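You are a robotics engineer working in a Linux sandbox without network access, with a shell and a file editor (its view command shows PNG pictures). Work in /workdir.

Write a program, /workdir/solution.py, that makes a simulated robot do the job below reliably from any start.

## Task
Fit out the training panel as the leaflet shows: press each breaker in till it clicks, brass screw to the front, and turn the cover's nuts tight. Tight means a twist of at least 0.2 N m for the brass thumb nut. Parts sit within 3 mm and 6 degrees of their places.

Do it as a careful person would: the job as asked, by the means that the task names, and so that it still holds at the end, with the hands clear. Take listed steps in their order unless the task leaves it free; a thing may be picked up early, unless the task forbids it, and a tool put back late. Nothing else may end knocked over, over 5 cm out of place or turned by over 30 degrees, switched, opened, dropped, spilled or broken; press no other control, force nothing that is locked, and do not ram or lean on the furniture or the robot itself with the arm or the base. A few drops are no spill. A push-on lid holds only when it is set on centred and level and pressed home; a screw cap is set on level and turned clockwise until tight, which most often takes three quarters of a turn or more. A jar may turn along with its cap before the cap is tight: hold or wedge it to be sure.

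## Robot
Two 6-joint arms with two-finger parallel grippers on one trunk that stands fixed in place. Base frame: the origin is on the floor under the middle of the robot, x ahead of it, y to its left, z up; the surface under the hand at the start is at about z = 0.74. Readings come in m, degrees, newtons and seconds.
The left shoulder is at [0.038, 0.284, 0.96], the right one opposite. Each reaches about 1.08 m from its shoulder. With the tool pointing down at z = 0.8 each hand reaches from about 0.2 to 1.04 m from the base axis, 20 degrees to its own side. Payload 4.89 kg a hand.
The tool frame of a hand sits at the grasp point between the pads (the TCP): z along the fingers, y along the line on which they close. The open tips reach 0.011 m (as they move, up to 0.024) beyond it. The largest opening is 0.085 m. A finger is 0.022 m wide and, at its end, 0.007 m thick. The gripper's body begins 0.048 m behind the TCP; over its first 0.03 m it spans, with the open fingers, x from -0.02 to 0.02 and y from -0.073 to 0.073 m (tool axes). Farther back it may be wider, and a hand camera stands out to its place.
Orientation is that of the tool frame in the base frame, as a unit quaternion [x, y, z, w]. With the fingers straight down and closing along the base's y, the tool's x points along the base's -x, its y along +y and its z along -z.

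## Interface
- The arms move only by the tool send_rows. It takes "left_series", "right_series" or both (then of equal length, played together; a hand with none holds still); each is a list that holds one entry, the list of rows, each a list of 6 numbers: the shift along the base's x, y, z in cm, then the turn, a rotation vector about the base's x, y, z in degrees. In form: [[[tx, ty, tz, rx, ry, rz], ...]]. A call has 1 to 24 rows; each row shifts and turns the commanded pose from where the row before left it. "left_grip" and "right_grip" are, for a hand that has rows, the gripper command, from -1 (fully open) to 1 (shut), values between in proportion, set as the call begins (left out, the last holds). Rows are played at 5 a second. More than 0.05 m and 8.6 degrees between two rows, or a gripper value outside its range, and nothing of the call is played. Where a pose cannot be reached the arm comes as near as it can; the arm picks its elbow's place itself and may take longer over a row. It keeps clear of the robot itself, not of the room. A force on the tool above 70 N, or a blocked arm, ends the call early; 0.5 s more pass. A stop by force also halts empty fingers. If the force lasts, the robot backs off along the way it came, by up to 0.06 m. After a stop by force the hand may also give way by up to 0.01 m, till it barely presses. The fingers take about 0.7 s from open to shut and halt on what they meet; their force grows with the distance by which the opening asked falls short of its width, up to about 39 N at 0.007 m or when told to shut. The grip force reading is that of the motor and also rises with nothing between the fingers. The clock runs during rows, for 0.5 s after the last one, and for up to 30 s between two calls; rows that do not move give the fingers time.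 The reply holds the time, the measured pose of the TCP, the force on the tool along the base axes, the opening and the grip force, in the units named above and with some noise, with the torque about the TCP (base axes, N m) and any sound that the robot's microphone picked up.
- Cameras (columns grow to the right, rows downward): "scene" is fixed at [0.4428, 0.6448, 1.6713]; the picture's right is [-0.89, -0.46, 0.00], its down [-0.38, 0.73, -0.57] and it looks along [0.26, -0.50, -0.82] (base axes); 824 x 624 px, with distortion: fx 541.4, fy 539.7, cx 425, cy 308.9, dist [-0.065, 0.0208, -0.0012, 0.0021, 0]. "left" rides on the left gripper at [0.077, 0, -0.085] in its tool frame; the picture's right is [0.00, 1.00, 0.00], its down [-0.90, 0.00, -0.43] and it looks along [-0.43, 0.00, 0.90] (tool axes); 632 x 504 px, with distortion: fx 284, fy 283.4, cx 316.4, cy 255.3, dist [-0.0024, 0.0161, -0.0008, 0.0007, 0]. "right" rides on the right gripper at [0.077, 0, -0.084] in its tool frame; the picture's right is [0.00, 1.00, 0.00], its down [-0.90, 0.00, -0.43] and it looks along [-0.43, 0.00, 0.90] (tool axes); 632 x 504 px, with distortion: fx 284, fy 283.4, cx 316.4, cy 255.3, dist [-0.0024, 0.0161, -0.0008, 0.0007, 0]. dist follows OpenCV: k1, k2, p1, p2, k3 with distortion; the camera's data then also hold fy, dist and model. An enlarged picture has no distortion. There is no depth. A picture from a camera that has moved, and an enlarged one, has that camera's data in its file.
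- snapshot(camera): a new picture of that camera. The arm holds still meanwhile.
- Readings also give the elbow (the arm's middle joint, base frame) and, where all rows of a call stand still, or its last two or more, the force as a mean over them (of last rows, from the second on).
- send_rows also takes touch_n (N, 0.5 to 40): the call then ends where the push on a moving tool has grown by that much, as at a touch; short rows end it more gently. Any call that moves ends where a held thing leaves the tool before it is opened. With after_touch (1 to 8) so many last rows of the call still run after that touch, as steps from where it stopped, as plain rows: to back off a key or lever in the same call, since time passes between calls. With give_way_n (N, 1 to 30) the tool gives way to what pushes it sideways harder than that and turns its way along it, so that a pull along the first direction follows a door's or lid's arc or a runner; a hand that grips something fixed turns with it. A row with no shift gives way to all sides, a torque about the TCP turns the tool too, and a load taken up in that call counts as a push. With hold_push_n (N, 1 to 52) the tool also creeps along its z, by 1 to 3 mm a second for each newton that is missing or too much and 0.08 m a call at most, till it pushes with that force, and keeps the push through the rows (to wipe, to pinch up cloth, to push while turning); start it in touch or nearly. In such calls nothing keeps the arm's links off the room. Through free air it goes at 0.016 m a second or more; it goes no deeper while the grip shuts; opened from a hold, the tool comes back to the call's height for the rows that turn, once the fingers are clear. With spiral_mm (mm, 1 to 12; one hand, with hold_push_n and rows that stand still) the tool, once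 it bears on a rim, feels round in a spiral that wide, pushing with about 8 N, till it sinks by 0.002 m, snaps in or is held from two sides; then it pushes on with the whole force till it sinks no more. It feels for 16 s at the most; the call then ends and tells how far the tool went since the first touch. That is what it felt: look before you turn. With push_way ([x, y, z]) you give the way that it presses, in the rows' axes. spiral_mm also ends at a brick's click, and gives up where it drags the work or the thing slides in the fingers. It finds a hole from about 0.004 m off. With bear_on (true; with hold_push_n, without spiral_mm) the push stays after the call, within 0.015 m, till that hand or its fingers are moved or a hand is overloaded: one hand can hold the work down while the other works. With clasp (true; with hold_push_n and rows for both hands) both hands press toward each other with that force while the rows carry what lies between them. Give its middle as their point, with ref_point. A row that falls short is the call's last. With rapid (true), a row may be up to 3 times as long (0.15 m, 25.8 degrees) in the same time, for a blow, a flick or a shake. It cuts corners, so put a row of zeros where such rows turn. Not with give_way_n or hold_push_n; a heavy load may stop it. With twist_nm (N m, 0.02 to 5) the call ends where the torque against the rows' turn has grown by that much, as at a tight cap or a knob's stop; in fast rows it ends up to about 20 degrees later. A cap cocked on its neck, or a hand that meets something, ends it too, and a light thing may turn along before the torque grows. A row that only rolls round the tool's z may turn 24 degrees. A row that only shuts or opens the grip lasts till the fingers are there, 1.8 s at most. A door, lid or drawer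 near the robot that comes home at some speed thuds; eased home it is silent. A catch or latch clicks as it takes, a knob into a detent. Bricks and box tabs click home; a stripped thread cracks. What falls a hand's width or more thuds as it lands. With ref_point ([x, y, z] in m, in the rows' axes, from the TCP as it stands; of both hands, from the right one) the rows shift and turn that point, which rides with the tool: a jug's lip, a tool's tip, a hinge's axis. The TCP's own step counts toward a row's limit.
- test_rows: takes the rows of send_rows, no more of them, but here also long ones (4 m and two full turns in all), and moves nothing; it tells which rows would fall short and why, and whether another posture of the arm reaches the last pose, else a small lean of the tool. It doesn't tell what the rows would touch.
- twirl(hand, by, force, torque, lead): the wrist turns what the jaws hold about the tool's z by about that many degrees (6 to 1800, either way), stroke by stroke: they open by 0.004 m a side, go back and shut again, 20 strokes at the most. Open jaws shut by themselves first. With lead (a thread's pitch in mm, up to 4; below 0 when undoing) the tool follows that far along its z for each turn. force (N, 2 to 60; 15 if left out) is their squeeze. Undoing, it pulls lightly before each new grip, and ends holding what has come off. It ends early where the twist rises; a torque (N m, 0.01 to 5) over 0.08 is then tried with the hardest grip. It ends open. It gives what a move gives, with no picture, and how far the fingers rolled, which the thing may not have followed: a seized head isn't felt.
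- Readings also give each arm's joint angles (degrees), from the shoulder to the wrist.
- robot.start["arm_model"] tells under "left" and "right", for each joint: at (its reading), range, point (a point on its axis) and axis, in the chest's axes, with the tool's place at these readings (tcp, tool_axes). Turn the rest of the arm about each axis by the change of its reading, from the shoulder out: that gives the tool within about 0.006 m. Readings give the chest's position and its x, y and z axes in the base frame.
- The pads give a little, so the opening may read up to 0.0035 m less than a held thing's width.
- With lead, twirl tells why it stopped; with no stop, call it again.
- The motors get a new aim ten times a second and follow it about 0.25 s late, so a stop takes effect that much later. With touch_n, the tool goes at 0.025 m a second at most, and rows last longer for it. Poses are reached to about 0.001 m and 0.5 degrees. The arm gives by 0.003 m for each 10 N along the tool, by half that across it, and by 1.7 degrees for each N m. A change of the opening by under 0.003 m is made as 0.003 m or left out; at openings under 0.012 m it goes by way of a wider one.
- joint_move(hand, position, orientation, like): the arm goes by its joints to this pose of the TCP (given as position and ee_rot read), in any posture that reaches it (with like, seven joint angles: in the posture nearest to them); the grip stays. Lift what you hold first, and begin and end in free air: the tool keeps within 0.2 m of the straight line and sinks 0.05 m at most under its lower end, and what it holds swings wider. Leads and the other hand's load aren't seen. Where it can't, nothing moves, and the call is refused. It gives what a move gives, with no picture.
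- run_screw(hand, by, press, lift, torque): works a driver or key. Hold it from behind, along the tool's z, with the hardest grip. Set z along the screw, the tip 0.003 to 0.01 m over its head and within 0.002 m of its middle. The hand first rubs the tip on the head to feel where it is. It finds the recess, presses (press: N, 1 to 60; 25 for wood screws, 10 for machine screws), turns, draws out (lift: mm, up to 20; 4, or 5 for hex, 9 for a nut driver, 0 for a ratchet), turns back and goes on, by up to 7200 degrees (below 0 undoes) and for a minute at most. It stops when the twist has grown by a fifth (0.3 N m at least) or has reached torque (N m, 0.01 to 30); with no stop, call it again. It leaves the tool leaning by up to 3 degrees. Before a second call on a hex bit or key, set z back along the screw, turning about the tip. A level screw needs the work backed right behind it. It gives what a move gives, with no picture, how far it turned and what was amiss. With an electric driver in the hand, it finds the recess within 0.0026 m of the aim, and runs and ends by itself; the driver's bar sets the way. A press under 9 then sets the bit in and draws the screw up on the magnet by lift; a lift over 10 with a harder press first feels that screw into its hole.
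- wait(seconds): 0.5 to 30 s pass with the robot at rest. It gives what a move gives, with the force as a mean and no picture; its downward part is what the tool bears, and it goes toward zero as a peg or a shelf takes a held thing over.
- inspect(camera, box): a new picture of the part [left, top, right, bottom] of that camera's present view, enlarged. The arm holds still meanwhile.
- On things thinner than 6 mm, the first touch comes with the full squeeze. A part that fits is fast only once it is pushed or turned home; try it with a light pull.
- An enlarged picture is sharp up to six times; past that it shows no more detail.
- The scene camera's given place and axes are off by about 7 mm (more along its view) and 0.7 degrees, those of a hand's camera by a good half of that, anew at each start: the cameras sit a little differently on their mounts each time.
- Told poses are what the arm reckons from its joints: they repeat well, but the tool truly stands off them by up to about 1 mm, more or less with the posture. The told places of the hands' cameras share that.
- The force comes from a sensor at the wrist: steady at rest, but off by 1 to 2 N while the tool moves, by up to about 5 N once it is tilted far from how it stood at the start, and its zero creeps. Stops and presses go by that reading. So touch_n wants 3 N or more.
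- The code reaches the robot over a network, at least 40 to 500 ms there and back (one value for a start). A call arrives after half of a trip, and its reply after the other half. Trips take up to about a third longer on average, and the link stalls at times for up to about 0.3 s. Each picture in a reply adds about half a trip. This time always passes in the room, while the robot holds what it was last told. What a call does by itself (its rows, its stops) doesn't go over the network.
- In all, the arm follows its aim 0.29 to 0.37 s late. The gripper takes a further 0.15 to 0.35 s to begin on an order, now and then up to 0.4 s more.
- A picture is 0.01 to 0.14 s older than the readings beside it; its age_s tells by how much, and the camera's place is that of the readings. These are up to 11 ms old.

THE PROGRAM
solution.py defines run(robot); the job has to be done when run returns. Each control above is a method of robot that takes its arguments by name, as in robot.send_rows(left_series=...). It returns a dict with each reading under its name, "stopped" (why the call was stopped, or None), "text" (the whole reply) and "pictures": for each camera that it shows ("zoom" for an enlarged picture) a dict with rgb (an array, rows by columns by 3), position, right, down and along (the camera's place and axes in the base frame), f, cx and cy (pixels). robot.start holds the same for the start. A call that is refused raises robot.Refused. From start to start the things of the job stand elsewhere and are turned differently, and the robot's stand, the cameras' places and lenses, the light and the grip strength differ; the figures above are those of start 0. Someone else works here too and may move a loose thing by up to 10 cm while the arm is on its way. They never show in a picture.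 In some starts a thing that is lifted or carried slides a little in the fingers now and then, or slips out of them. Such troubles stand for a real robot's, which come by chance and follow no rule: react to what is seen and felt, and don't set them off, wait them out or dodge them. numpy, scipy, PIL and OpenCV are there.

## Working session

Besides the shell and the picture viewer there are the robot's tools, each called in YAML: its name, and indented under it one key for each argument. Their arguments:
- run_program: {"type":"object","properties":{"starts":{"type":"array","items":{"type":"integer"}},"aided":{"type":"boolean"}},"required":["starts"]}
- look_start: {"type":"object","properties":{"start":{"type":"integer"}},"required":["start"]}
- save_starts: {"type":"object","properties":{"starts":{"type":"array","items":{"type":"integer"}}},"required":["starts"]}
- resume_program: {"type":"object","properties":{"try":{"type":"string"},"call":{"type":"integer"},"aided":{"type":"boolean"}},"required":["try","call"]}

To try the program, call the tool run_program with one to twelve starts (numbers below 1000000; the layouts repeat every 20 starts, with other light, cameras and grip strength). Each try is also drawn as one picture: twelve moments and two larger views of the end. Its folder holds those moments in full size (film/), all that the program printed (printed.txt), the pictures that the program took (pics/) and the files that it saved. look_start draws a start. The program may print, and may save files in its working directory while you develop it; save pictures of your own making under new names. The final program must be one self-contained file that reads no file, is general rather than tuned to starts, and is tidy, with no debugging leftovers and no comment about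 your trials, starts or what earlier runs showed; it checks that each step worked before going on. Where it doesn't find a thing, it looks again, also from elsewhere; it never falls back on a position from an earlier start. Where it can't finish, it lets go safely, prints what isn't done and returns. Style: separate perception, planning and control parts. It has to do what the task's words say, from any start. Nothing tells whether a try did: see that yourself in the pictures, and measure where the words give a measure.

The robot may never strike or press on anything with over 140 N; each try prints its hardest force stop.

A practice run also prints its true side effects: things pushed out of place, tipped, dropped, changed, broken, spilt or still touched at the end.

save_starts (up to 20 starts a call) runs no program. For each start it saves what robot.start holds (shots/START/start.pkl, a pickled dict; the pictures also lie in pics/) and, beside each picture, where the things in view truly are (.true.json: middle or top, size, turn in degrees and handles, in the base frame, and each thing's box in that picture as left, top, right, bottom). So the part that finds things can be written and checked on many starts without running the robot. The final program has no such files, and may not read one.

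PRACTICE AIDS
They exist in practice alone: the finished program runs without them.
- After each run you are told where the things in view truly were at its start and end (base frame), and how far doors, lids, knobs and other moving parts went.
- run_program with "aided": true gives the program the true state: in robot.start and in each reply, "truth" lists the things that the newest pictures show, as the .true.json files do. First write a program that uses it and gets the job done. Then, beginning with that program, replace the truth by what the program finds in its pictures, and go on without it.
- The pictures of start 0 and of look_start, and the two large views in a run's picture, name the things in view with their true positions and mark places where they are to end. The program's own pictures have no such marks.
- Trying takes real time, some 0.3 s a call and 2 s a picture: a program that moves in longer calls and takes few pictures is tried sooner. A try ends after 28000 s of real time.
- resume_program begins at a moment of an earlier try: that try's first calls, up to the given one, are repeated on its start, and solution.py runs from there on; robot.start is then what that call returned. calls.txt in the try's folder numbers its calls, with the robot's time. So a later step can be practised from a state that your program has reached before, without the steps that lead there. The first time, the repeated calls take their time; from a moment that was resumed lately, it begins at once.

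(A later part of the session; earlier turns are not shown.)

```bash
            stopped = arm.call("twirl", hand=arm.side, by=1800, lead=1.0, torque=TIGHT)["stopped"]
            if stopped and "torque asked" in stopped:
                return
        raise Mishap("the nut does not come tight")

    def check_seated(self, arm, move):
        """Looks at the part in its seat, and counts the seat as filled."""
        part, view = move.seat.part, arm.look(WIDE_BOX if move.seat.part is COVER else PICK_BOX)
        self.check_panel(view, 1, [Thing(part, self.scene.pose_of(move.seat))])
        wanted = self.scene.pose_of(move.seat) @ move.target
        found = locate(part.shape, wanted, [view], spread(2, 1.5), [self.scene.panel])
        distance = np.linalg.norm(carry(found.pose, part.shape.middle) - carry(wanted, part.shape.middle))
        if found.merit < SEEN - 0.1 or distance > 2.8 * MM or tilt_of(found.pose) > 5:
            raise Mishap(f"the {part.name} does not sit in its place")
        self.scene.fill(move.seat)

    def fit_in(self, arm, move):
        """Puts the load home on the panel, lets go and checks it."""
        high = CRUISE - move.seat.place[2]
        self.travel(arm, raised(self.seated_tool(arm, move), high))
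        arm.sounds.clear()
        try:
            self.lower_into_seat(arm, move, high)
            if move.seat.part.how == "press":
                self.press_home(arm)
            elif move.seat.part.how == "screw":
                self.screw_home(arm)
            else:
                arm.glide(raised(arm.pose, -0.012), 1.6 * MM, touch_n=10)
            arm.release(move.grasp.opening - 3)
        finally:
            arm.glide(raised(arm.pose, HOVER), 0.01)
        self.check_seated(arm, move)

    def carry_out(self, move):
        arm, origin = self.arms[move.side], move.thing
        if not self.pick(arm, move):
            return
        try:
            if move.seat:
                self.fit_in(arm, move)
            else:
                self.set_down(arm, move.target, move.grasp.opening)
        except Mishap:
            if arm.load:
                self.set_down(arm, origin.pose, move.grasp.opening)
            raise


class Job:
    """Works through the leaflet, looking again whenever a step goes wrong."""

    MOST_MISHAPS = 14
    SURVEY_SHIFTS = MM * np.array([(0, 0, 0), (-40, 50, 0), (40, -50, 20), (0, 0, 70)])

    def __init__(self, robot):
        self.worker = Worker(robot)
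        self.scene = self.worker.scene
        self.steps = None

    def open_seats(self):
        """The empty seats of each step that is not finished."""
        steps = ([seat for seat in step if all(seat is not done for done in self.scene.filled)] for step in self.steps)
        return [step for step in steps if step]

    def look_around(self, shift):
        worker = self.worker
        views = worker.survey(shift)
        worker.find_fixtures(views)
        if self.steps is None:
            worker.calibrate_cameras()
            self.scene.table = Table(views, self.scene.panel.pose[2, 3])
            self.steps = job_steps(worker.read_leaflet())
        worker.find_loose(views)

    def work(self):
        idle = 0
        while self.open_seats():
            seats, filled = self.open_seats()[0], len(self.scene.filled)
            move = self.worker.planner.next_move(seats)
            if move is None or idle > 6:
                raise Mishap(f"no way is seen to bring the {seats[0].part.name}")
            self.worker.carry_out(move)
            idle = 0 if len(self.scene.filled) > filled else idle + 1

    def run(self):
        for attempt in range(self.MOST_MISHAPS):
            try:
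                self.look_around(self.SURVEY_SHIFTS[attempt % len(self.SURVEY_SHIFTS)])
                self.work()
                break
            except Mishap as mishap:
                print(f"Looking again: {mishap}.")
        for arm in self.worker.arms.values():
            self.worker.park(arm)
        missing = [seat.part.name for step in self.open_seats() for seat in step] if self.steps else ["everything"]
        print("Not done: " + ", ".join(missing) if missing else "The panel is fitted out.")


def run(robot):
    Job(robot).run()
E
sed -i 's/^SLOT_PITCH = 28/TABLE_HEIGHT = 0.74\nSLOT_PITCH = 28/' src/c_models.py
cat > w/debug.py <<'E'


# ---------------- development logging ----------------
import pickle as _pk, time as _tm, traceback as _tb
np.set_printoptions(suppress=True, precision=1, linewidth=200)
_LOG = open('log.txt', 'w'); _W = []; _VIEWS = []; _N = [0]
def _log(*a):
    clock = _W[0].arms['left'].readings['clock'] if _W else 0
    print(f'{_N[0]:4d} {clock:6.1f}', *a, file=_LOG, flush=True)
def _pan(p):
    P = _W[0].scene.panel
    return carry(inverse(P.pose), p) * 1000 if P else p * 1000
def _wrap(owner, name, after):
    f = owner[name] if isinstance(owner, dict) else getattr(owner, name)
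    def g(*a, **k):
        r = f(*a, **k); after(r, *a, **k); return r
    if isinstance(owner, dict): owner[name] = g
    else: setattr(owner, name, g)
_wrap(Worker, '__init__', lambda r, s, robot: _W.append(s))
_call = Arm.call
def _dcall(s, control, **k):
    _N[0] += 1
    try: return _call(s, control, **k)
    finally:
        o = s.readings; rows = k.get(s.side + '_series', [[]])[0]
        opt = {a: (round(b, 2) if isinstance(b, float) else b) for a, b in k.items() if 'series' not in a}
        _log('   ', s.side[0], control[:5], len(rows), opt, 'at', _pan(s.pose[:3, 3]), 'F', s.read('contact_force'), 'w', round(s.opening, 1), s.sounds[-1:] if s.sounds and s.sounds[-1] else '', (o['stopped'] or '')[:150],
             [l for l in o['text'].split('\n') if l.startswith(('fingers', 'strokes'))] if control == 'twirl' else '')
Arm.call = _dcall
def _looked(v, s, *a):
    _N[0] += 1; v.number = len(_VIEWS); _VIEWS.append(0)
    _pk.dump(dict(picture=dict(rgb=cv2.imencode('.png', v.rgb)[1], right=v.told[:3, 0], down=v.told[:3, 1], along=v.told[:3, 2], position=v.told[:3, 3], f=v.focal, cx=v.centre[0], cy=v.centre[1]), side=s.side, tool=s.pose, opening=s.opening,
                  mount=s.camera.mount, colour=s.camera.table_colour, load=s.load and (s.load.part.name, s.load.pose), filled=[(q.part.name, q.place) for q in _W[0].scene.filled],
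                  things=[(t.part.name, t.pose) for t in _W[0].scene.things()]), open(f'v{v.number}.pkl', 'wb'))
    _log('  view', v.number)
_wrap(Arm, 'look', _looked)
_locate = locate; _quiet = [0]
def locate(shape, pose, views, doubt, others=(), axes=UPRIGHT):
    r = _locate(shape, pose, views, doubt, others, axes)
    if not _quiet[0]:
        name = ([p.name for p in (LEAFLET, *[p for p, _ in STOCK]) if p.shape is shape] + ['panel'])[0]
        _log('  locate', name, f'merit {r.merit:.2f} share {r.share:.2f} moved', axes.T @ (carry(r.pose, shape.middle) - carry(pose, shape.middle)) * 1000, np.degrees(axes.T @ turn_vector(r.pose[:3, :3] @ pose[:3, :3].T)))
    return r
def _hush(name, after):
    f = globals()[name]
    def g(*a):
        _quiet[0] += 1; t = _tm.process_time()
        try: r = f(*a)
        finally: _quiet[0] -= 1
        after(r, _tm.process_time() - t, *a); return r
    globals()[name] = g
_hush('detect', lambda r, t, part, *a: _log('detect', part.name, f'{t:.1f}s', [(round(float(w), 2), (q.middle * 1000).round().tolist(), round(yaw_of(q.pose)), round(tilt_of(q.pose))) for q, w in r]))
_hush('calibrate', lambda r, t, *a: _log('calibrate', r[0][:3, 3] * 1000, round(yaw_of(r[0]), 2), r[1:], [np.r_[q.camera.mount[:3, 3] * 1000, np.degrees(turn_vector(q.camera.mount[:3, :3]))] for q in _W[0].arms.values()]))
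_wrap(Planner, 'next_move', lambda m, *a: _log('MOVE', m and (m.side, m.thing.part.name, m.thing.middle * 1000, 'tilt', round(tilt_of(m.thing.pose)), 'grip', m.grasp.grip.width, 'lean', round(180 - tilt_of(m.thing.pose @ m.grasp.hold)), 'seat' if m.seat else 'relay', np.array(m.seat.place) * 1000 if m.seat else m.target[:3, 3] * 1000)))
_wrap(Mishap, '__init__', lambda r, s, *a: _log('MISHAP', a))
_wrap(Scene, 'fill', lambda r, s, seat: _log('FILLED', seat.part.name))
E
cat > w/build.sh <<'E'
#!/bin/bash
cd /workdir
cat src/*.py > solution.py
for f in "$@"; do cat w/$f.py >> solution.py; done
python3 -m pyflakes solution.py 2>/dev/null; python3 -c "import ast;ast.parse(open('solution.py').read())"; wc -l solution.py
E
chmod +x w/build.sh; w/build.sh debug
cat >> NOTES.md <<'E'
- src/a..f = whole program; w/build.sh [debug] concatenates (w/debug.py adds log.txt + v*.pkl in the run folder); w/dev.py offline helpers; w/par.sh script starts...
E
cd w; cat > t5.py <<'E'
from dev import *
PARTS={p.name:p for p in NAMES.values()}
for s in map(int,sys.argv[1:]):
    V,cams,tr,st=load8(s); K,M=pickle.load(open(f'/tmp/k{s}.pkl','rb'))
    chest=frame_from_axes(st['chest axes'],st['chest position']); sc=Scene(); pl=Planner(sc,{k:Kinematics(st['arm_model'][k],chest) for k in ('left','right')})
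    T=[Thing(PARTS[n],p) for n,p in K]; sc.panel,sc.leaflet,sc.loose=T[0],T[1],T[2:]; sc.table=Table(V['survey'],0.74)
    r,b,y=BREAKERS; out=[]; t0=time.time(); tools={k:frame(pointing_down(0),(0.42,y_,1.06)) for k,y_ in (('left',.52),('right',-.52))}
    for step in job_steps([r,b,y,b,r,r,y,b]):
        step=list(step)
        while step:
            m=pl.next_move(step)
            if m is None: out.append('NONE '+step[0].part.name); step.pop(0); continue
            tool=m.thing.pose@m.grasp.hold; load=Thing(m.thing.part,inverse(m.grasp.hold))
            r1=pl.route(m.side,tools[m.side],backed_off(tool,HOVER),m.grasp.opening,None); sc.loose.remove(m.thing)
            goal=raised(sc.pose_of(m.seat)@m.target@m.grasp.hold,CRUISE-m.seat.place[2]) if m.seat else raised(m.target@m.grasp.hold,0.06)
            r2=pl.route(m.side,raised(tool,0.84-m.thing.bottom),goal,m.grasp.grip.width,load); tools[m.side]=goal
            out.append(f"{m.side[0]}:{m.thing.part.name[:3]}"+('' if m.seat else f"(g{m.grasp.grip.width} l{180-tilt_of(tool):.0f}>{180-tilt_of(goal):.0f} t{tilt_of(m.target):.0f} {m.target[0,3]:.2f},{m.target[1,3]:.2f})")+f"[{r1 and len(r1)},{r2 and len(r2)}]")
            if m.seat: sc.fill(m.seat); step=[q for q in step if q is not m.seat]
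            else: sc.loose.append(Thing(m.thing.part,m.target))
    print(s,f'{time.time()-t0:.0f}s',*out)
E
time ./par.sh t5.py 0 1 4 5 6 10 13 14 15 16
```

```text
1577 solution.py
0 11s l:neu[12,10] l:gro[7,10] r:mai[16,20] r:red[18,20] r:blu[18,20] r:yel[18,20] r:blu(g25.0 l1>0 t0 0.60,-0.06)[10,11] l:blu[15,17] r:red(g25.0 l16>15 t0 0.60,-0.06)[8,9] l:red[15,17] r:red(g42 l44>45 t0 0.60,-0.04)[22,22] l:red[27,29] r:blu(g25.0 l2>0 t0 0.60,-0.06)[10,11] l:blu[15,14] r:yel(g42 l2>0 t90 0.89,-0.00)[12,12] l:yel(g42 l45>45 t0 0.66,0.24)[11,41] l:yel[8,9] l:cov[9,13] l:thu[7,9] l:thu[8,11]
1 6s l:neu[10,13] l:gro[13,13] l:mai[6,11] l:red[11,10] r:blu[14,11] r:yel[11,10] l:red[9,6] r:red[12,9] r:yel[26,26] r:blu(g42 l45>45 t0 0.54,-0.02)[29,24] r:blu[8,10] r:blu(g42 l44>45 t0 0.90,-0.24)[29,22] r:blu[8,14] l:cov[13,13] l:thu[13,7] l:thu[8,10]
4 5s l:neu[11,9] l:gro[7,9] r:mai[14,13] r:red[13,13] r:blu[13,13] r:yel[13,13] r:blu[13,13] r:red[13,13] r:red[13,13] r:yel[13,13] r:blu[13,13] l:cov[13,12] l:thu[9,8] l:thu[7,20]
5 6s l:neu[10,12] l:gro[11,6] r:mai[13,16] r:red[16,16] r:blu[16,16] r:yel[16,16] r:blu[16,16] r:red[16,16] r:red[16,16] r:yel[16,16] r:blu(g42 l46>45 t0 0.42,-0.52)[21,40] r:blu[27,23] l:cov[10,12] l:thu[9,21] l:thu[11,8]
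6 8s l:neu[11,18] l:gro[16,13] r:mai[14,24] r:red[22,24] r:blu[22,24] r:yel[22,24] r:blu[21,23] l:red[22,24] r:red(g25.0 l0>0 t0 0.58,-0.14)[11,7] l:red[19,21] r:yel(g42 l44>45 t0 0.58,-0.14)[33,26] l:yel[11,13] r:blu(g42 l48>45 t0 0.58,-0.14)[25,25] l:blu[11,18] l:cov[16,18] l:thu[17,10] l:thu[10,11]
10 6s l:neu[8,11] l:gro[10,5] r:mai[13,17] r:red[17,17] r:blu[17,17] r:yel[17,17] r:blu[17,17] r:red[17,17] r:yel[17,17] r:red(g42 l46>45 t0 0.50,-0.06)[21,19] r:red[8,9] r:blu(g42 l45>45 t0 0.50,-0.06)[20,19] r:blu[8,9] l:cov[9,11] l:thu[9,21] l:thu[10,6]
13 10s r:neu[19,12] r:gro[7,11] r:mai[6,13] l:red[21,11] r:blu[12,13] r:yel[11,12] r:blu[11,12] r:red[8,9] r:red[10,11] r:yel[10,11] r:blu(g42 l0>0 t90 0.47,-0.14)[11,12] l:blu(g42 l45>45 t0 0.44,-0.14)[13,23] r:blu[12,19] l:cov[14,16] l:thu[12,10] l:thu[8,10]
14 9s l:neu[12,13] l:gro[14,14] r:mai(g53.0 l0>0 t0 0.58,0.00)[16,12] l:mai[5,8] r:red[11,9] r:blu[12,12] r:yel[11,11] r:blu[12,11] r:red[8,7] r:red[10,9] r:blu[10,9] r:yel(g42 l1>0 t90 0.57,-0.22)[10,11] r:yel(g42 l45>45 t0 0.60,-0.12)[12,16] r:yel[8,10] l:cov[14,14] l:thu[14,8] l:thu[8,10]
15 6s l:neu[10,13] l:gro[10,11] r:mai[14,23] l:red[21,23] r:blu[11,32] r:yel[30,32] r:blu[30,32] r:red[30,32] r:yel[30,32] r:blu[30,32] r:red(g42 l45>45 t0 0.52,-0.14)[34,24] r:red[8,16] l:cov[13,13] l:thu[9,22] l:thu[13,11]
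16 9s l:neu[13,16] l:gro[14,16] r:mai(g42 l1>0 t90 0.53,-0.08)[14,13] r:mai(g42 l0>0 t90 0.53,0.00)[2,6] l:mai(g42 l45>45 t0 0.54,0.16)[21,17] l:mai[8,15] r:red[11,11] r:blu[12,14] r:yel[11,13] r:blu[12,13] r:red[8,9] r:red[10,11] r:yel[11,12] r:blu[10,11] l:cov[13,16] l:thu[14,9] l:thu[8,11]
real	0m49.504s
user	1m21.337s
sys	0m1.738s
```

```bash
cd /workdir; ls; ls src w runs; wc -l src/*.py solution.py
```

```text
pics
runs
shots
solution.py
src
start0
w
runs:
002_start3
003_start3
004_start3
005_start3
006_start3
007_start3
008_start0
008_start1
008_start10
008_start13
008_start14
008_start15
008_start16
008_start4
008_start5
008_start6

src:
a_geometry.py
b_shape.py
c_models.py
d_perception.py
e_planning.py
f_control.py

w:
a.png
b.png
ba.py
build.sh
col.py
debug.py
dev.py
e1.py
e2.py
e3.py
e4.py
e5.py
layouts.txt
lib0.py
lib1.py
meas.py
meas2.py
meas3.py
mont.py
o0.png
o1.png
o10.png
o13.png
o14.png
o15.png
o16.png
o4.png
o5.png
o6.png
par.sh
scene_0.png
scene_12.png
scene_16.png
scene_4.png
scene_8.png
t1.py
t2.py
t3.py
t4.py
t5.py
    99 src/a_geometry.py
   161 src/b_shape.py
   165 src/c_models.py
   389 src/d_perception.py
   267 src/e_planning.py
   440 src/f_control.py
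  1577 solution.py
  3098 total
```

```bash
cd /workdir; cat src/a_geometry.py src/b_shape.py src/c_models.py
```

```text
"""Fits out the training panel: bars, breakers, cover and thumb nuts, as the leaflet shows.

Geometry and models   the things of the job, the gripper, and how each is held
Perception            finds and measures these models in the hand cameras' pictures
Planning              arm kinematics, clearance, routes, and the choice of grasps
Control               the arms' moves, the checked steps, and the job as a whole
"""
import itertools
from collections import namedtuple
from functools import cached_property, lru_cache

import cv2
import numpy as np
from scipy.optimize import least_squares, linear_sum_assignment
from scipy.spatial.transform import Rotation

MM = 0.001
EX, EY, EZ = np.eye(3)


# =============================================================================
# Geometry
# =============================================================================

def turn(axis, degrees):
    """Rotation matrix about a unit axis."""
    return cv2.Rodrigues(np.asarray(axis, float) * np.radians(degrees))[0]


def turn_vector(matrix):
    """Rotation vector of a matrix, in radians."""
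    return Rotation.from_matrix(matrix).as_rotvec()


def frame(rotation=np.eye(3), place=(0, 0, 0)):
    """A pose as a 4 x 4 matrix; stacks of rotations and places give a stack of poses."""
    pose = np.zeros(np.broadcast_shapes(np.shape(rotation)[:-2], np.shape(place)[:-1]) + (4, 4))
    pose[..., :3, :3], pose[..., :3, 3], pose[..., 3, 3] = rotation, place, 1
    return pose


def frame_from_axes(axes, place):
    return frame(Rotation.from_matrix(np.array(axes, float).T).as_matrix(), place)


def inverse(pose):
    return frame(pose[:3, :3].T, -pose[:3, :3].T @ pose[:3, 3])


def carry(pose, points):
    """Points given in the frame `pose`, expressed in its parent frame."""
    return np.asarray(points) @ pose[:3, :3].T + pose[:3, 3]


def shifted(pose, shift):
    return frame(pose[:3, :3], pose[:3, 3] + shift)


def nudge(step, pivot=np.zeros(3)):
    """The motion of a shift (step[:3]) and a turn about a pivot (step[3:], radians)."""
    rotation = Rotation.from_rotvec(step[..., 3:]).as_matrix()
    return frame(rotation, pivot - (rotation @ pivot[..., None])[..., 0] + step[..., :3])


def gap(a, b):
    """Distance (m) and angle (degrees) between two poses."""
    angle = np.degrees(np.linalg.norm(turn_vector(a[:3, :3] @ b[:3, :3].T)))
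    return np.linalg.norm(a[:3, 3] - b[:3, 3]), angle


def yaw_of(pose):
    return np.degrees(np.arctan2(pose[1, 0], pose[0, 0]))


def tilt_of(pose):
    return np.degrees(np.arccos(np.clip(pose[2, 2], -1, 1)))


def unit(vectors):
    return vectors / np.linalg.norm(vectors, axis=-1, keepdims=True)


def spread(shifts_mm, turns_degrees):
    """How far a pose may be off, along and about three axes."""
    return np.r_[np.ones(3) * shifts_mm * MM, np.radians(np.ones(3) * turns_degrees)]


def pointing_down(yaw, lean=0.0):
    """Tool orientation. At yaw 0 the camera is on the robot's side; a lean lowers it."""
    return turn(EZ, yaw) @ turn(EY, 180 - lean)


def directions(count):
    """Unit vectors spread evenly over the sphere."""
    k = np.arange(count) + 0.5
    z, angle = 1 - 2 * k / count, np.pi * (1 + 5 ** 0.5) * k
    return np.c_[np.sqrt(1 - z * z) * np.cos(angle), np.sqrt(1 - z * z) * np.sin(angle), z]


class Solid(namedtuple("Solid", "middle half colour round")):
    """A box, or the upright cylinder inside it. A flat one is a mark on a face."""

    def moved(self, shift):
        return self._replace(middle=self.middle + shift)

    def edge_rows(self, spacing):
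        """Rows of: a point on an edge, a half step along it, and two directions across it."""
        middle, half = self.middle, self.half
        if self.round:
            count = max(8, int(2 * np.pi * half[0] / spacing))
            for k, z in itertools.product(range(count), {-half[2], half[2]}):
                out = turn(EZ, 360 * k / count) @ EX
                yield middle + half[0] * out + z * EZ, np.cross(EZ, out) * 0.1 * half[0], out, EZ
            return
        for order in ((0, 1, 2), (1, 2, 0), (2, 0, 1)):
            (along, u, v), (length, du, dv) = np.eye(3)[list(order)], half[list(order)]
            count = int(round(2 * length / spacing))
            for k, a, b in itertools.product(range(count), {-du, du}, {-dv, dv}):
                point = middle + along * length * ((2 * k + 1) / count - 1) + a * u + b * v
                yield point, along * 0.7 * length / count, u, v

    def face_rows(self, spacing, rng):
        """Rows of: a random point just outside a face, and the face's normal."""
        areas = np.roll(self.half, 1) * np.roll(self.half, 2)
        count = int(8 * areas.sum() / spacing ** 2) + 8
        normals = np.eye(3)[rng.choice(3, count, p=areas / areas.sum())] * rng.choice(SIDES, (count, 1))
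        points = np.where(normals, normals, rng.uniform(-0.8, 0.8, (count, 3)))
        if self.round:
            points[:, :2] = unit(points[:, :2]) * np.abs(points[:, :2]).max(1, keepdims=True)
            normals = np.where(normals[:, 2:], normals, points * (1, 1, 0))
        return np.stack([self.middle + points * (self.half + 0.05 * MM), normals], 1)


def span(middle, half):
    return middle - half, middle + half


def box(x, y, z, colour, round_=False):
    """A solid from its ranges in mm."""
    low, high = np.array([x, y, z], float).T * MM
    return Solid((low + high) / 2, np.abs(high - low) / 2, colour, round_)


def cylinder(x, y, radius, z, colour):
    return box(span(x, radius), span(y, radius), z, colour, True)


# `detail` is a colour or an edge's direction; `seen` tells, per line of sight, how much each point counts.
Samples = namedtuple("Samples", "points detail seen")


class Shape:
    """A rigid thing made of solids, with sample points on its edges and faces."""

    SIGHT_LINES = directions(240)
    SAMPLE_COUNT = 110

    def __init__(self, solids, spacing=4 * MM):
        self.solids = solids
        self.spacing = spacing
        bodies = [solid for solid in solids if solid.half[2] > 0]
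        self.middles, self.halves, self.colours, self.rounds = map(np.array, zip(*bodies))
        self.low = (self.middles - self.halves).min(0)
        self.high = (self.middles + self.halves).max(0)
        self.middle = (self.low + self.high) / 2
        self.radius = np.linalg.norm(self.high - self.low) / 2
        self.corners = np.array(list(itertools.product(*zip(self.low, self.high))))

    def distances(self, points):
        """Signed distance from each point to each solid."""
        offset = np.abs(points[:, None] - self.middles)
        over = offset - self.halves
        radial = np.hypot(offset[..., 0], offset[..., 1]) - self.halves[:, 0]
        over[:, self.rounds, 0] = radial[:, self.rounds]
        over[:, self.rounds, 1] = -1.0
        return np.linalg.norm(np.maximum(over, 0), axis=2) + np.minimum(over.max(2), 0)

    def hides(self, points, eye, margin=-0.2 * MM):
        """Which points have a solid between them and the eye (both in this shape's frame)."""
        start = points[:, None] - self.middles
        way = (eye - points)[:, None]
        way = np.where(np.abs(way) < 1e-9, 1e-9, way)
        halves = self.halves + margin
        first, second = (-halves - start) / way, (halves - start) / way
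        enter, leave = np.minimum(first, second).max(2), np.maximum(first, second).min(2)
        a = (way[..., :2] ** 2).sum(2)
        b = (start[..., :2] * way[..., :2]).sum(2)
        square = b * b - a * ((start[..., :2] ** 2).sum(2) - halves[:, 0] ** 2)
        root = np.sqrt(np.maximum(square, 0))
        enter = np.where(self.rounds, np.maximum(enter, (-b - root) / a), enter)
        leave = np.where(self.rounds, np.minimum(leave, (-b + root) / a), leave)
        return (np.minimum(leave, 1) > np.maximum(enter, 0) + 1e-9).any(1)

    def _colour_at(self, points):
        distance = self.distances(points)
        return np.where(distance.min(1) < 0, self.colours[distance.argmin(1)], "")

    @cached_property
    def edge_rows(self):
        """Points on all edges that show, each with a half step along its edge."""
        rows = []
        for solid in (solid for solid in self.solids if solid.colour != "text"):
            found = np.array(list(solid.edge_rows(self.spacing))).reshape(-1, 4, 3)
            if solid.half[2] > 0:
                point, _, u, v = found.transpose(1, 0, 2)
                around = np.array([self._colour_at(point + 0.1 * MM * (a * u + b * v))
                                   for a, b in itertools.product((1, -1), repeat=2)])
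                filled = (around != "").sum(0)
                flush = (filled == 2) & ((around == solid.colour).sum(0) == 2)
                found = found[(filled < 4) & ~flush]
            rows.append(found[:, :2])
        return np.concatenate(rows)

    def edges(self, eye):
        """The edge points that the eye sees, outlines of cylinders included."""
        rows = [self.edge_rows]
        for middle, half in zip(self.middles[self.rounds], self.halves[self.rounds]):
            to_eye = (eye - middle) * (1, 1, 0)
            cosine = half[0] / max(np.linalg.norm(to_eye), 1e-6)
            count = int(round(2 * half[2] / self.spacing))
            if cosine < 0.5 and count:
                heights = half[2] * ((2 * np.arange(count) + 1) / count - 1)
                steps = np.tile(EZ * 0.7 * half[2] / count, (count, 1))
                for sign in (1, -1):
                    out = turn(EZ, sign * np.degrees(np.arccos(cosine))) @ unit(to_eye)
                    rows.append(np.stack([middle + half[0] * out + np.outer(heights, EZ), steps], 1))
        rows = np.concatenate(rows)
        rows = rows[~self.hides(rows[:, 0], eye)]
        return rows[:, 0], rows[:, 1]

    def _samples(self, points, detail, groups, normals=None):
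        """A few of the points, small groups well represented, and how much each shows from where."""
        _, group, sizes = np.unique(groups, return_inverse=True, return_counts=True)
        chance = sizes[group] ** -0.5 * (1 if normals is None else 1 + 2 * (normals[:, 2] > 0.5))
        kept = np.random.default_rng(0).choice(len(points), min(self.SAMPLE_COUNT, len(points)),
                                               replace=False, p=chance / chance.sum())
        seen = np.array([~self.hides(points[kept], self.middle + line, -0.01 * MM) for line in self.SIGHT_LINES])
        if normals is not None:
            seen = seen * np.maximum(self.SIGHT_LINES @ normals[kept].T, 0)
        return Samples(points[kept].astype(np.float32), detail[kept], seen.astype(np.float32))

    @cached_property
    def edge_samples(self):
        points, steps = self.edge_rows.transpose(1, 0, 2)
        return self._samples(points, unit(steps).astype(np.float32), np.zeros(len(points)))

    @cached_property
    def face_samples(self):
        rng = np.random.default_rng(0)
        rows, colours = np.zeros((0, 2, 3)), np.zeros(0, int)
        for solid in self.solids:
            marked = (np.abs(rows[:, 0] - solid.middle) < solid.half + 0.1 * MM).all(1) & (solid.half[2] == 0)
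            new = solid.face_rows(self.spacing / 2, rng)
            new = new[(self.distances(new[:, 0]).min(1) > 0) & (solid.colour in COLOURS)]
            new = new if solid.half[2] else new[new[:, 1, 2] > 0]
            rows = np.r_[rows[~marked], new]
            colours = np.r_[colours[~marked], [COLOURS.index(solid.colour) for _ in new]].astype(int)
        return self._samples(rows[:, 0], colours, colours, rows[:, 1])


# =============================================================================
# Models (sizes in mm; a thing's origin is the middle of its underside)
# =============================================================================

COLOURS = ("red", "blue", "yellow", "green", "brass", "copper", "black", "grey", "white")
SIDES = (1, -1)
TABLE_HEIGHT = 0.74
SLOT_PITCH = 28
SLOTS = (-3, -2, -1, 1, 2, 3, 4, 5)
UPRIGHT = np.eye(3)
ON_SIDE = [turn(EY, 90), turn(EY, -90)]
ON_END = [turn(EX, 90), turn(EX, -90)]
LEAFLET_LEAN = turn(EX, 60.3)

# The pads close along `axis` on `width`, their tips at `height` when they come from above.
Grip = namedtuple("Grip", "axis width height")

# `key` is the colour near the middle, `rests` the ways it can lie, `yaws` the range of turns to try.
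# It is fitted with the first of its grips, and `how` names the way it goes home.
Part = namedtuple("Part", "name shape key rests yaws grips how", defaults=((), None))


def panel_solids():
    solids = [box(span(0, 166), span(0, 80), (0, 8), "grey"),
              box(span(0, 157), span(0, 38.6), (8, 9.5), "black")]
    for side in SIDES:
        solids += [box(span(0, 166), span(78.5 * side, 1.5), (8, 13.5), "grey"),
                   box(span(164.5 * side, 1.5), span(0, 80), (8, 13.5), "grey"),
                   box(span(0, 157), span(40.3 * side, 1.7), (8, 21), "black"),
                   cylinder(0, 62 * side, 7, (8, 55), "metal"),
                   cylinder(0, 62 * side, 3, (55, 71), "metal")]
        solids += [cylinder(156 * end, 70 * side, 4, (8, 55), "grey") for end in SIDES]
    solids += [box(span(SLOT_PITCH * (k + 0.5), 1.1), span(0, 38.6), (9.5, 20), "black")
               for k in range(-6, 6) if k != -5]
    solids += [cylinder(x, y, 3, (8, 18), "metal") for x, y in ((-132, 62), (-32, 62), (40, -62), (124, -62))]
    solids += [box(span(SLOT_PITCH * k, 5), span(17, 13), (9.5, 9.5), "copper") for k in (-5, -4, *SLOTS)]
    return solids + [box((-145, -19.5), span(-60, 7), (8, 8), "yellow")]


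def leaflet_solids():
    solids = [box(span(0, 210), (0, 297), (-2, 0), "grey"),
              box((74, 194.5), (16.5, 73.5), (0, 0), "plate")]
    solids += [cylinder(134.2, y, 4.5, (0, 0), "brass") for y in (22.4, 67.6)]
    solids += [box(span(134.2 + 10.25 * k, 4.2), span(44.6, 7.6), (0, 0), "printed") for k in SLOTS]
    solids += [box(span(x, 0.6), (7.5, 267), (0, 0), "line") for x in (-201, -67.2, 67.2, 201)]
    return solids + [box(span(0, 201), span(y, 0.6), (0, 0), "line") for y in (7.5, 93.7, 180.7, 267)]


def breaker(name, colour, half, toggle_half, toggle_colour, screws):
    solids = [box(span(0, half), span(0, 38), (0, 22), "black"),
              box(span(0, half), span(0, 38), (22, 45), colour),
              box(span(0, half - 0.7), span(0, 21), (45, 61), colour),
              box(span(0, toggle_half), (4.5, 12), (61, 68), toggle_colour),
              box(span(0, half - 3), (-17, -2), (61, 61), "text")]
    solids += [cylinder(x, -30, 4.65, (45, 45), "brass") for x in screws]
    grips = [Grip(EY, 42, 48), Grip(EY, 76, 20), Grip(EX, 2 * half, 28)]
    return Part(name, Shape(solids, 3 * MM), colour, [UPRIGHT] + ON_SIDE + ON_END, (0, 360), grips, "press")


def bar(name, key, colour, strip_colour, half):
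    solids = [box(span(0, half), span(0, 8), (0, 10), colour),
              box(span(0, half - 15), span(0, 7.9), (10, 15), colour),
              box(span(0, half - 17), span(0, 5), (15, 25), strip_colour)]
    solids += [cylinder((half - 7) * end, 0, 3.5, (10, 10), "black") for end in SIDES]
    return Part(name, Shape(solids, 3 * MM), key, [UPRIGHT, ON_END[0]], (0, 180), [Grip(EY, 10, 16.5)], "lay")


def cover():
    solids = [box(span(0, 164), span(50.25 * side, 27.75), (0, 3), "grey") for side in SIDES]
    solids += [box(x, span(0, 22.5), (0, 3), "grey") for x in ((-164, -154.5), span(0, 13.5), (154.5, 164))]
    solids += [box(span(0, 7.5), span(0, 17), (3, 33), "black")]
    solids += [cylinder(0, 62 * side, 3.5, (3, 3), "hole") for side in SIDES]
    return Part("cover", Shape(solids, 6 * MM), "black", [UPRIGHT], (0, 180), [Grip(EY, 34, 12)], "lay")


def nut():
    solids = [cylinder(0, 0, 8.7, (0, 8), "brass"), cylinder(0, 0, 12.8, (8, 21), "brass"),
              cylinder(0, 0, 3.1, (21, 21), "hole")]
    return Part("thumb nut", Shape(solids, 2 * MM), "brass", [UPRIGHT], (0, 1), [Grip(EY, 26, 9)], "screw")


PANEL = Part("panel", Shape(panel_solids(), 6 * MM), "black", [UPRIGHT], (0, 360))
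LEAFLET = Part("leaflet", Shape(leaflet_solids(), 8 * MM), "grey", [LEAFLET_LEAN], (-150, -30))
MAIN = breaker("main breaker", "black", 26.5, 20, "white", (-13, 13))
BREAKERS = [breaker(f"{colour} breaker", colour, 12.5, 6, "black", (0,)) for colour in COLOURS[:3]]
NEUTRAL_BAR = bar("neutral bar", "white", "grey", "white", 57)
GROUND_BAR = bar("ground bar", "green", "green", "metal", 49)
COVER = cover()
NUT = nut()
STOCK = [(COVER, 1), *zip(BREAKERS, (3, 3, 2)), (MAIN, 1), (GROUND_BAR, 1), (NUT, 2), (NEUTRAL_BAR, 1)]


def fingertip(opening):
    """How far the finger tips reach beyond the TCP at this opening (both in mm)."""
    return np.sqrt(57.5 ** 2 - (opening / 2 - 5.7) ** 2) - 33.3


@lru_cache(maxsize=None)
def hand(opening):
    """Fingers, gripper body and wrist in the tool frame, for an opening in mm."""
    half, tip = opening / 2, fingertip(opening)
    solids = [box(span(0, 20), span(0, max(half + 31, 60)), (-78, -48), "black"),
              cylinder(0, 0, 43, (-180, -78), "black")]
    for side in SIDES:
        for x, y, z in ((11, 7.5, (tip - 38, tip)), (8, 13, (tip - 38, tip - 7)),
                        (14, 22, (tip - 46, tip - 36)), (20, 31, (-48, tip - 42))):
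            solids.append(box(span(0, x), (side * half, side * (half + y)), z, "black"))
    return Part("hand", Shape(solids), None, [], ())


CAMERA_HOUSING = Part("camera", Shape([box((40, 105), span(0, 25), (-120, -68), "black")], 8 * MM), None, [], ())


class Thing:
    """A model and where it is."""

    def __init__(self, part, pose):
        self.part, self.shape, self.pose = part, part.shape, pose

    @property
    def middle(self):
        return carry(self.pose, self.shape.middle)

    @property
    def bottom(self):
        return carry(self.pose, self.shape.edge_rows[:, 0])[:, 2].min()

    def encloses(self, points, margin):
        local = carry(inverse(self.pose), points)
        return ((local > self.shape.low - margin) & (local < self.shape.high + margin)).all(-1)

    def distance_to(self, points, enough):
        """Least distance to the points, negative inside, and at most `enough`."""
        near = points[self.encloses(points, enough)]
        return self.shape.distances(carry(inverse(self.pose), near)).min(initial=enough) if len(near) else enough

    def clearance(self, others, enough):
        """Least distance to the other things, negative where they overlap, and at most `enough`."""
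        for other in others:
            if np.linalg.norm(self.middle - other.middle) < self.shape.radius + other.shape.radius + enough:
                for a, b in ((self, other), (other, self)):
                    enough = min(enough, a.distance_to(carry(b.pose, b.shape.edge_rows[:, 0]), max(enough, 0)))
        return enough


# A place on the panel (m, in its frame) and the part that belongs there.
Seat = namedtuple("Seat", "part place")


def job_steps(order):
    """The leaflet's steps, each a list of seats that may be filled in any order."""
    def seat(part, *place):
        return Seat(part, tuple(MM * np.array(place)))

    breakers = [seat(part, SLOT_PITCH * k, 0, 9.5) for part, k in zip(order, SLOTS)]
    return [[seat(NEUTRAL_BAR, -82, 62, 8), seat(GROUND_BAR, 82, -62, 8)], [seat(MAIN, -126, 0, 9.5)],
            breakers[:3], breakers[3:], [seat(COVER, 0, 0, 55.2)], [seat(NUT, 0, 62 * side, 58.2) for side in SIDES]]


def fitted_panel(seats):
    """The panel with these seats filled."""
    solids = [solid.moved(seat.place) for seat in seats for solid in seat.part.shape.solids]
    return PANEL._replace(shape=Shape(PANEL.shape.solids + solids, PANEL.shape.spacing))
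```

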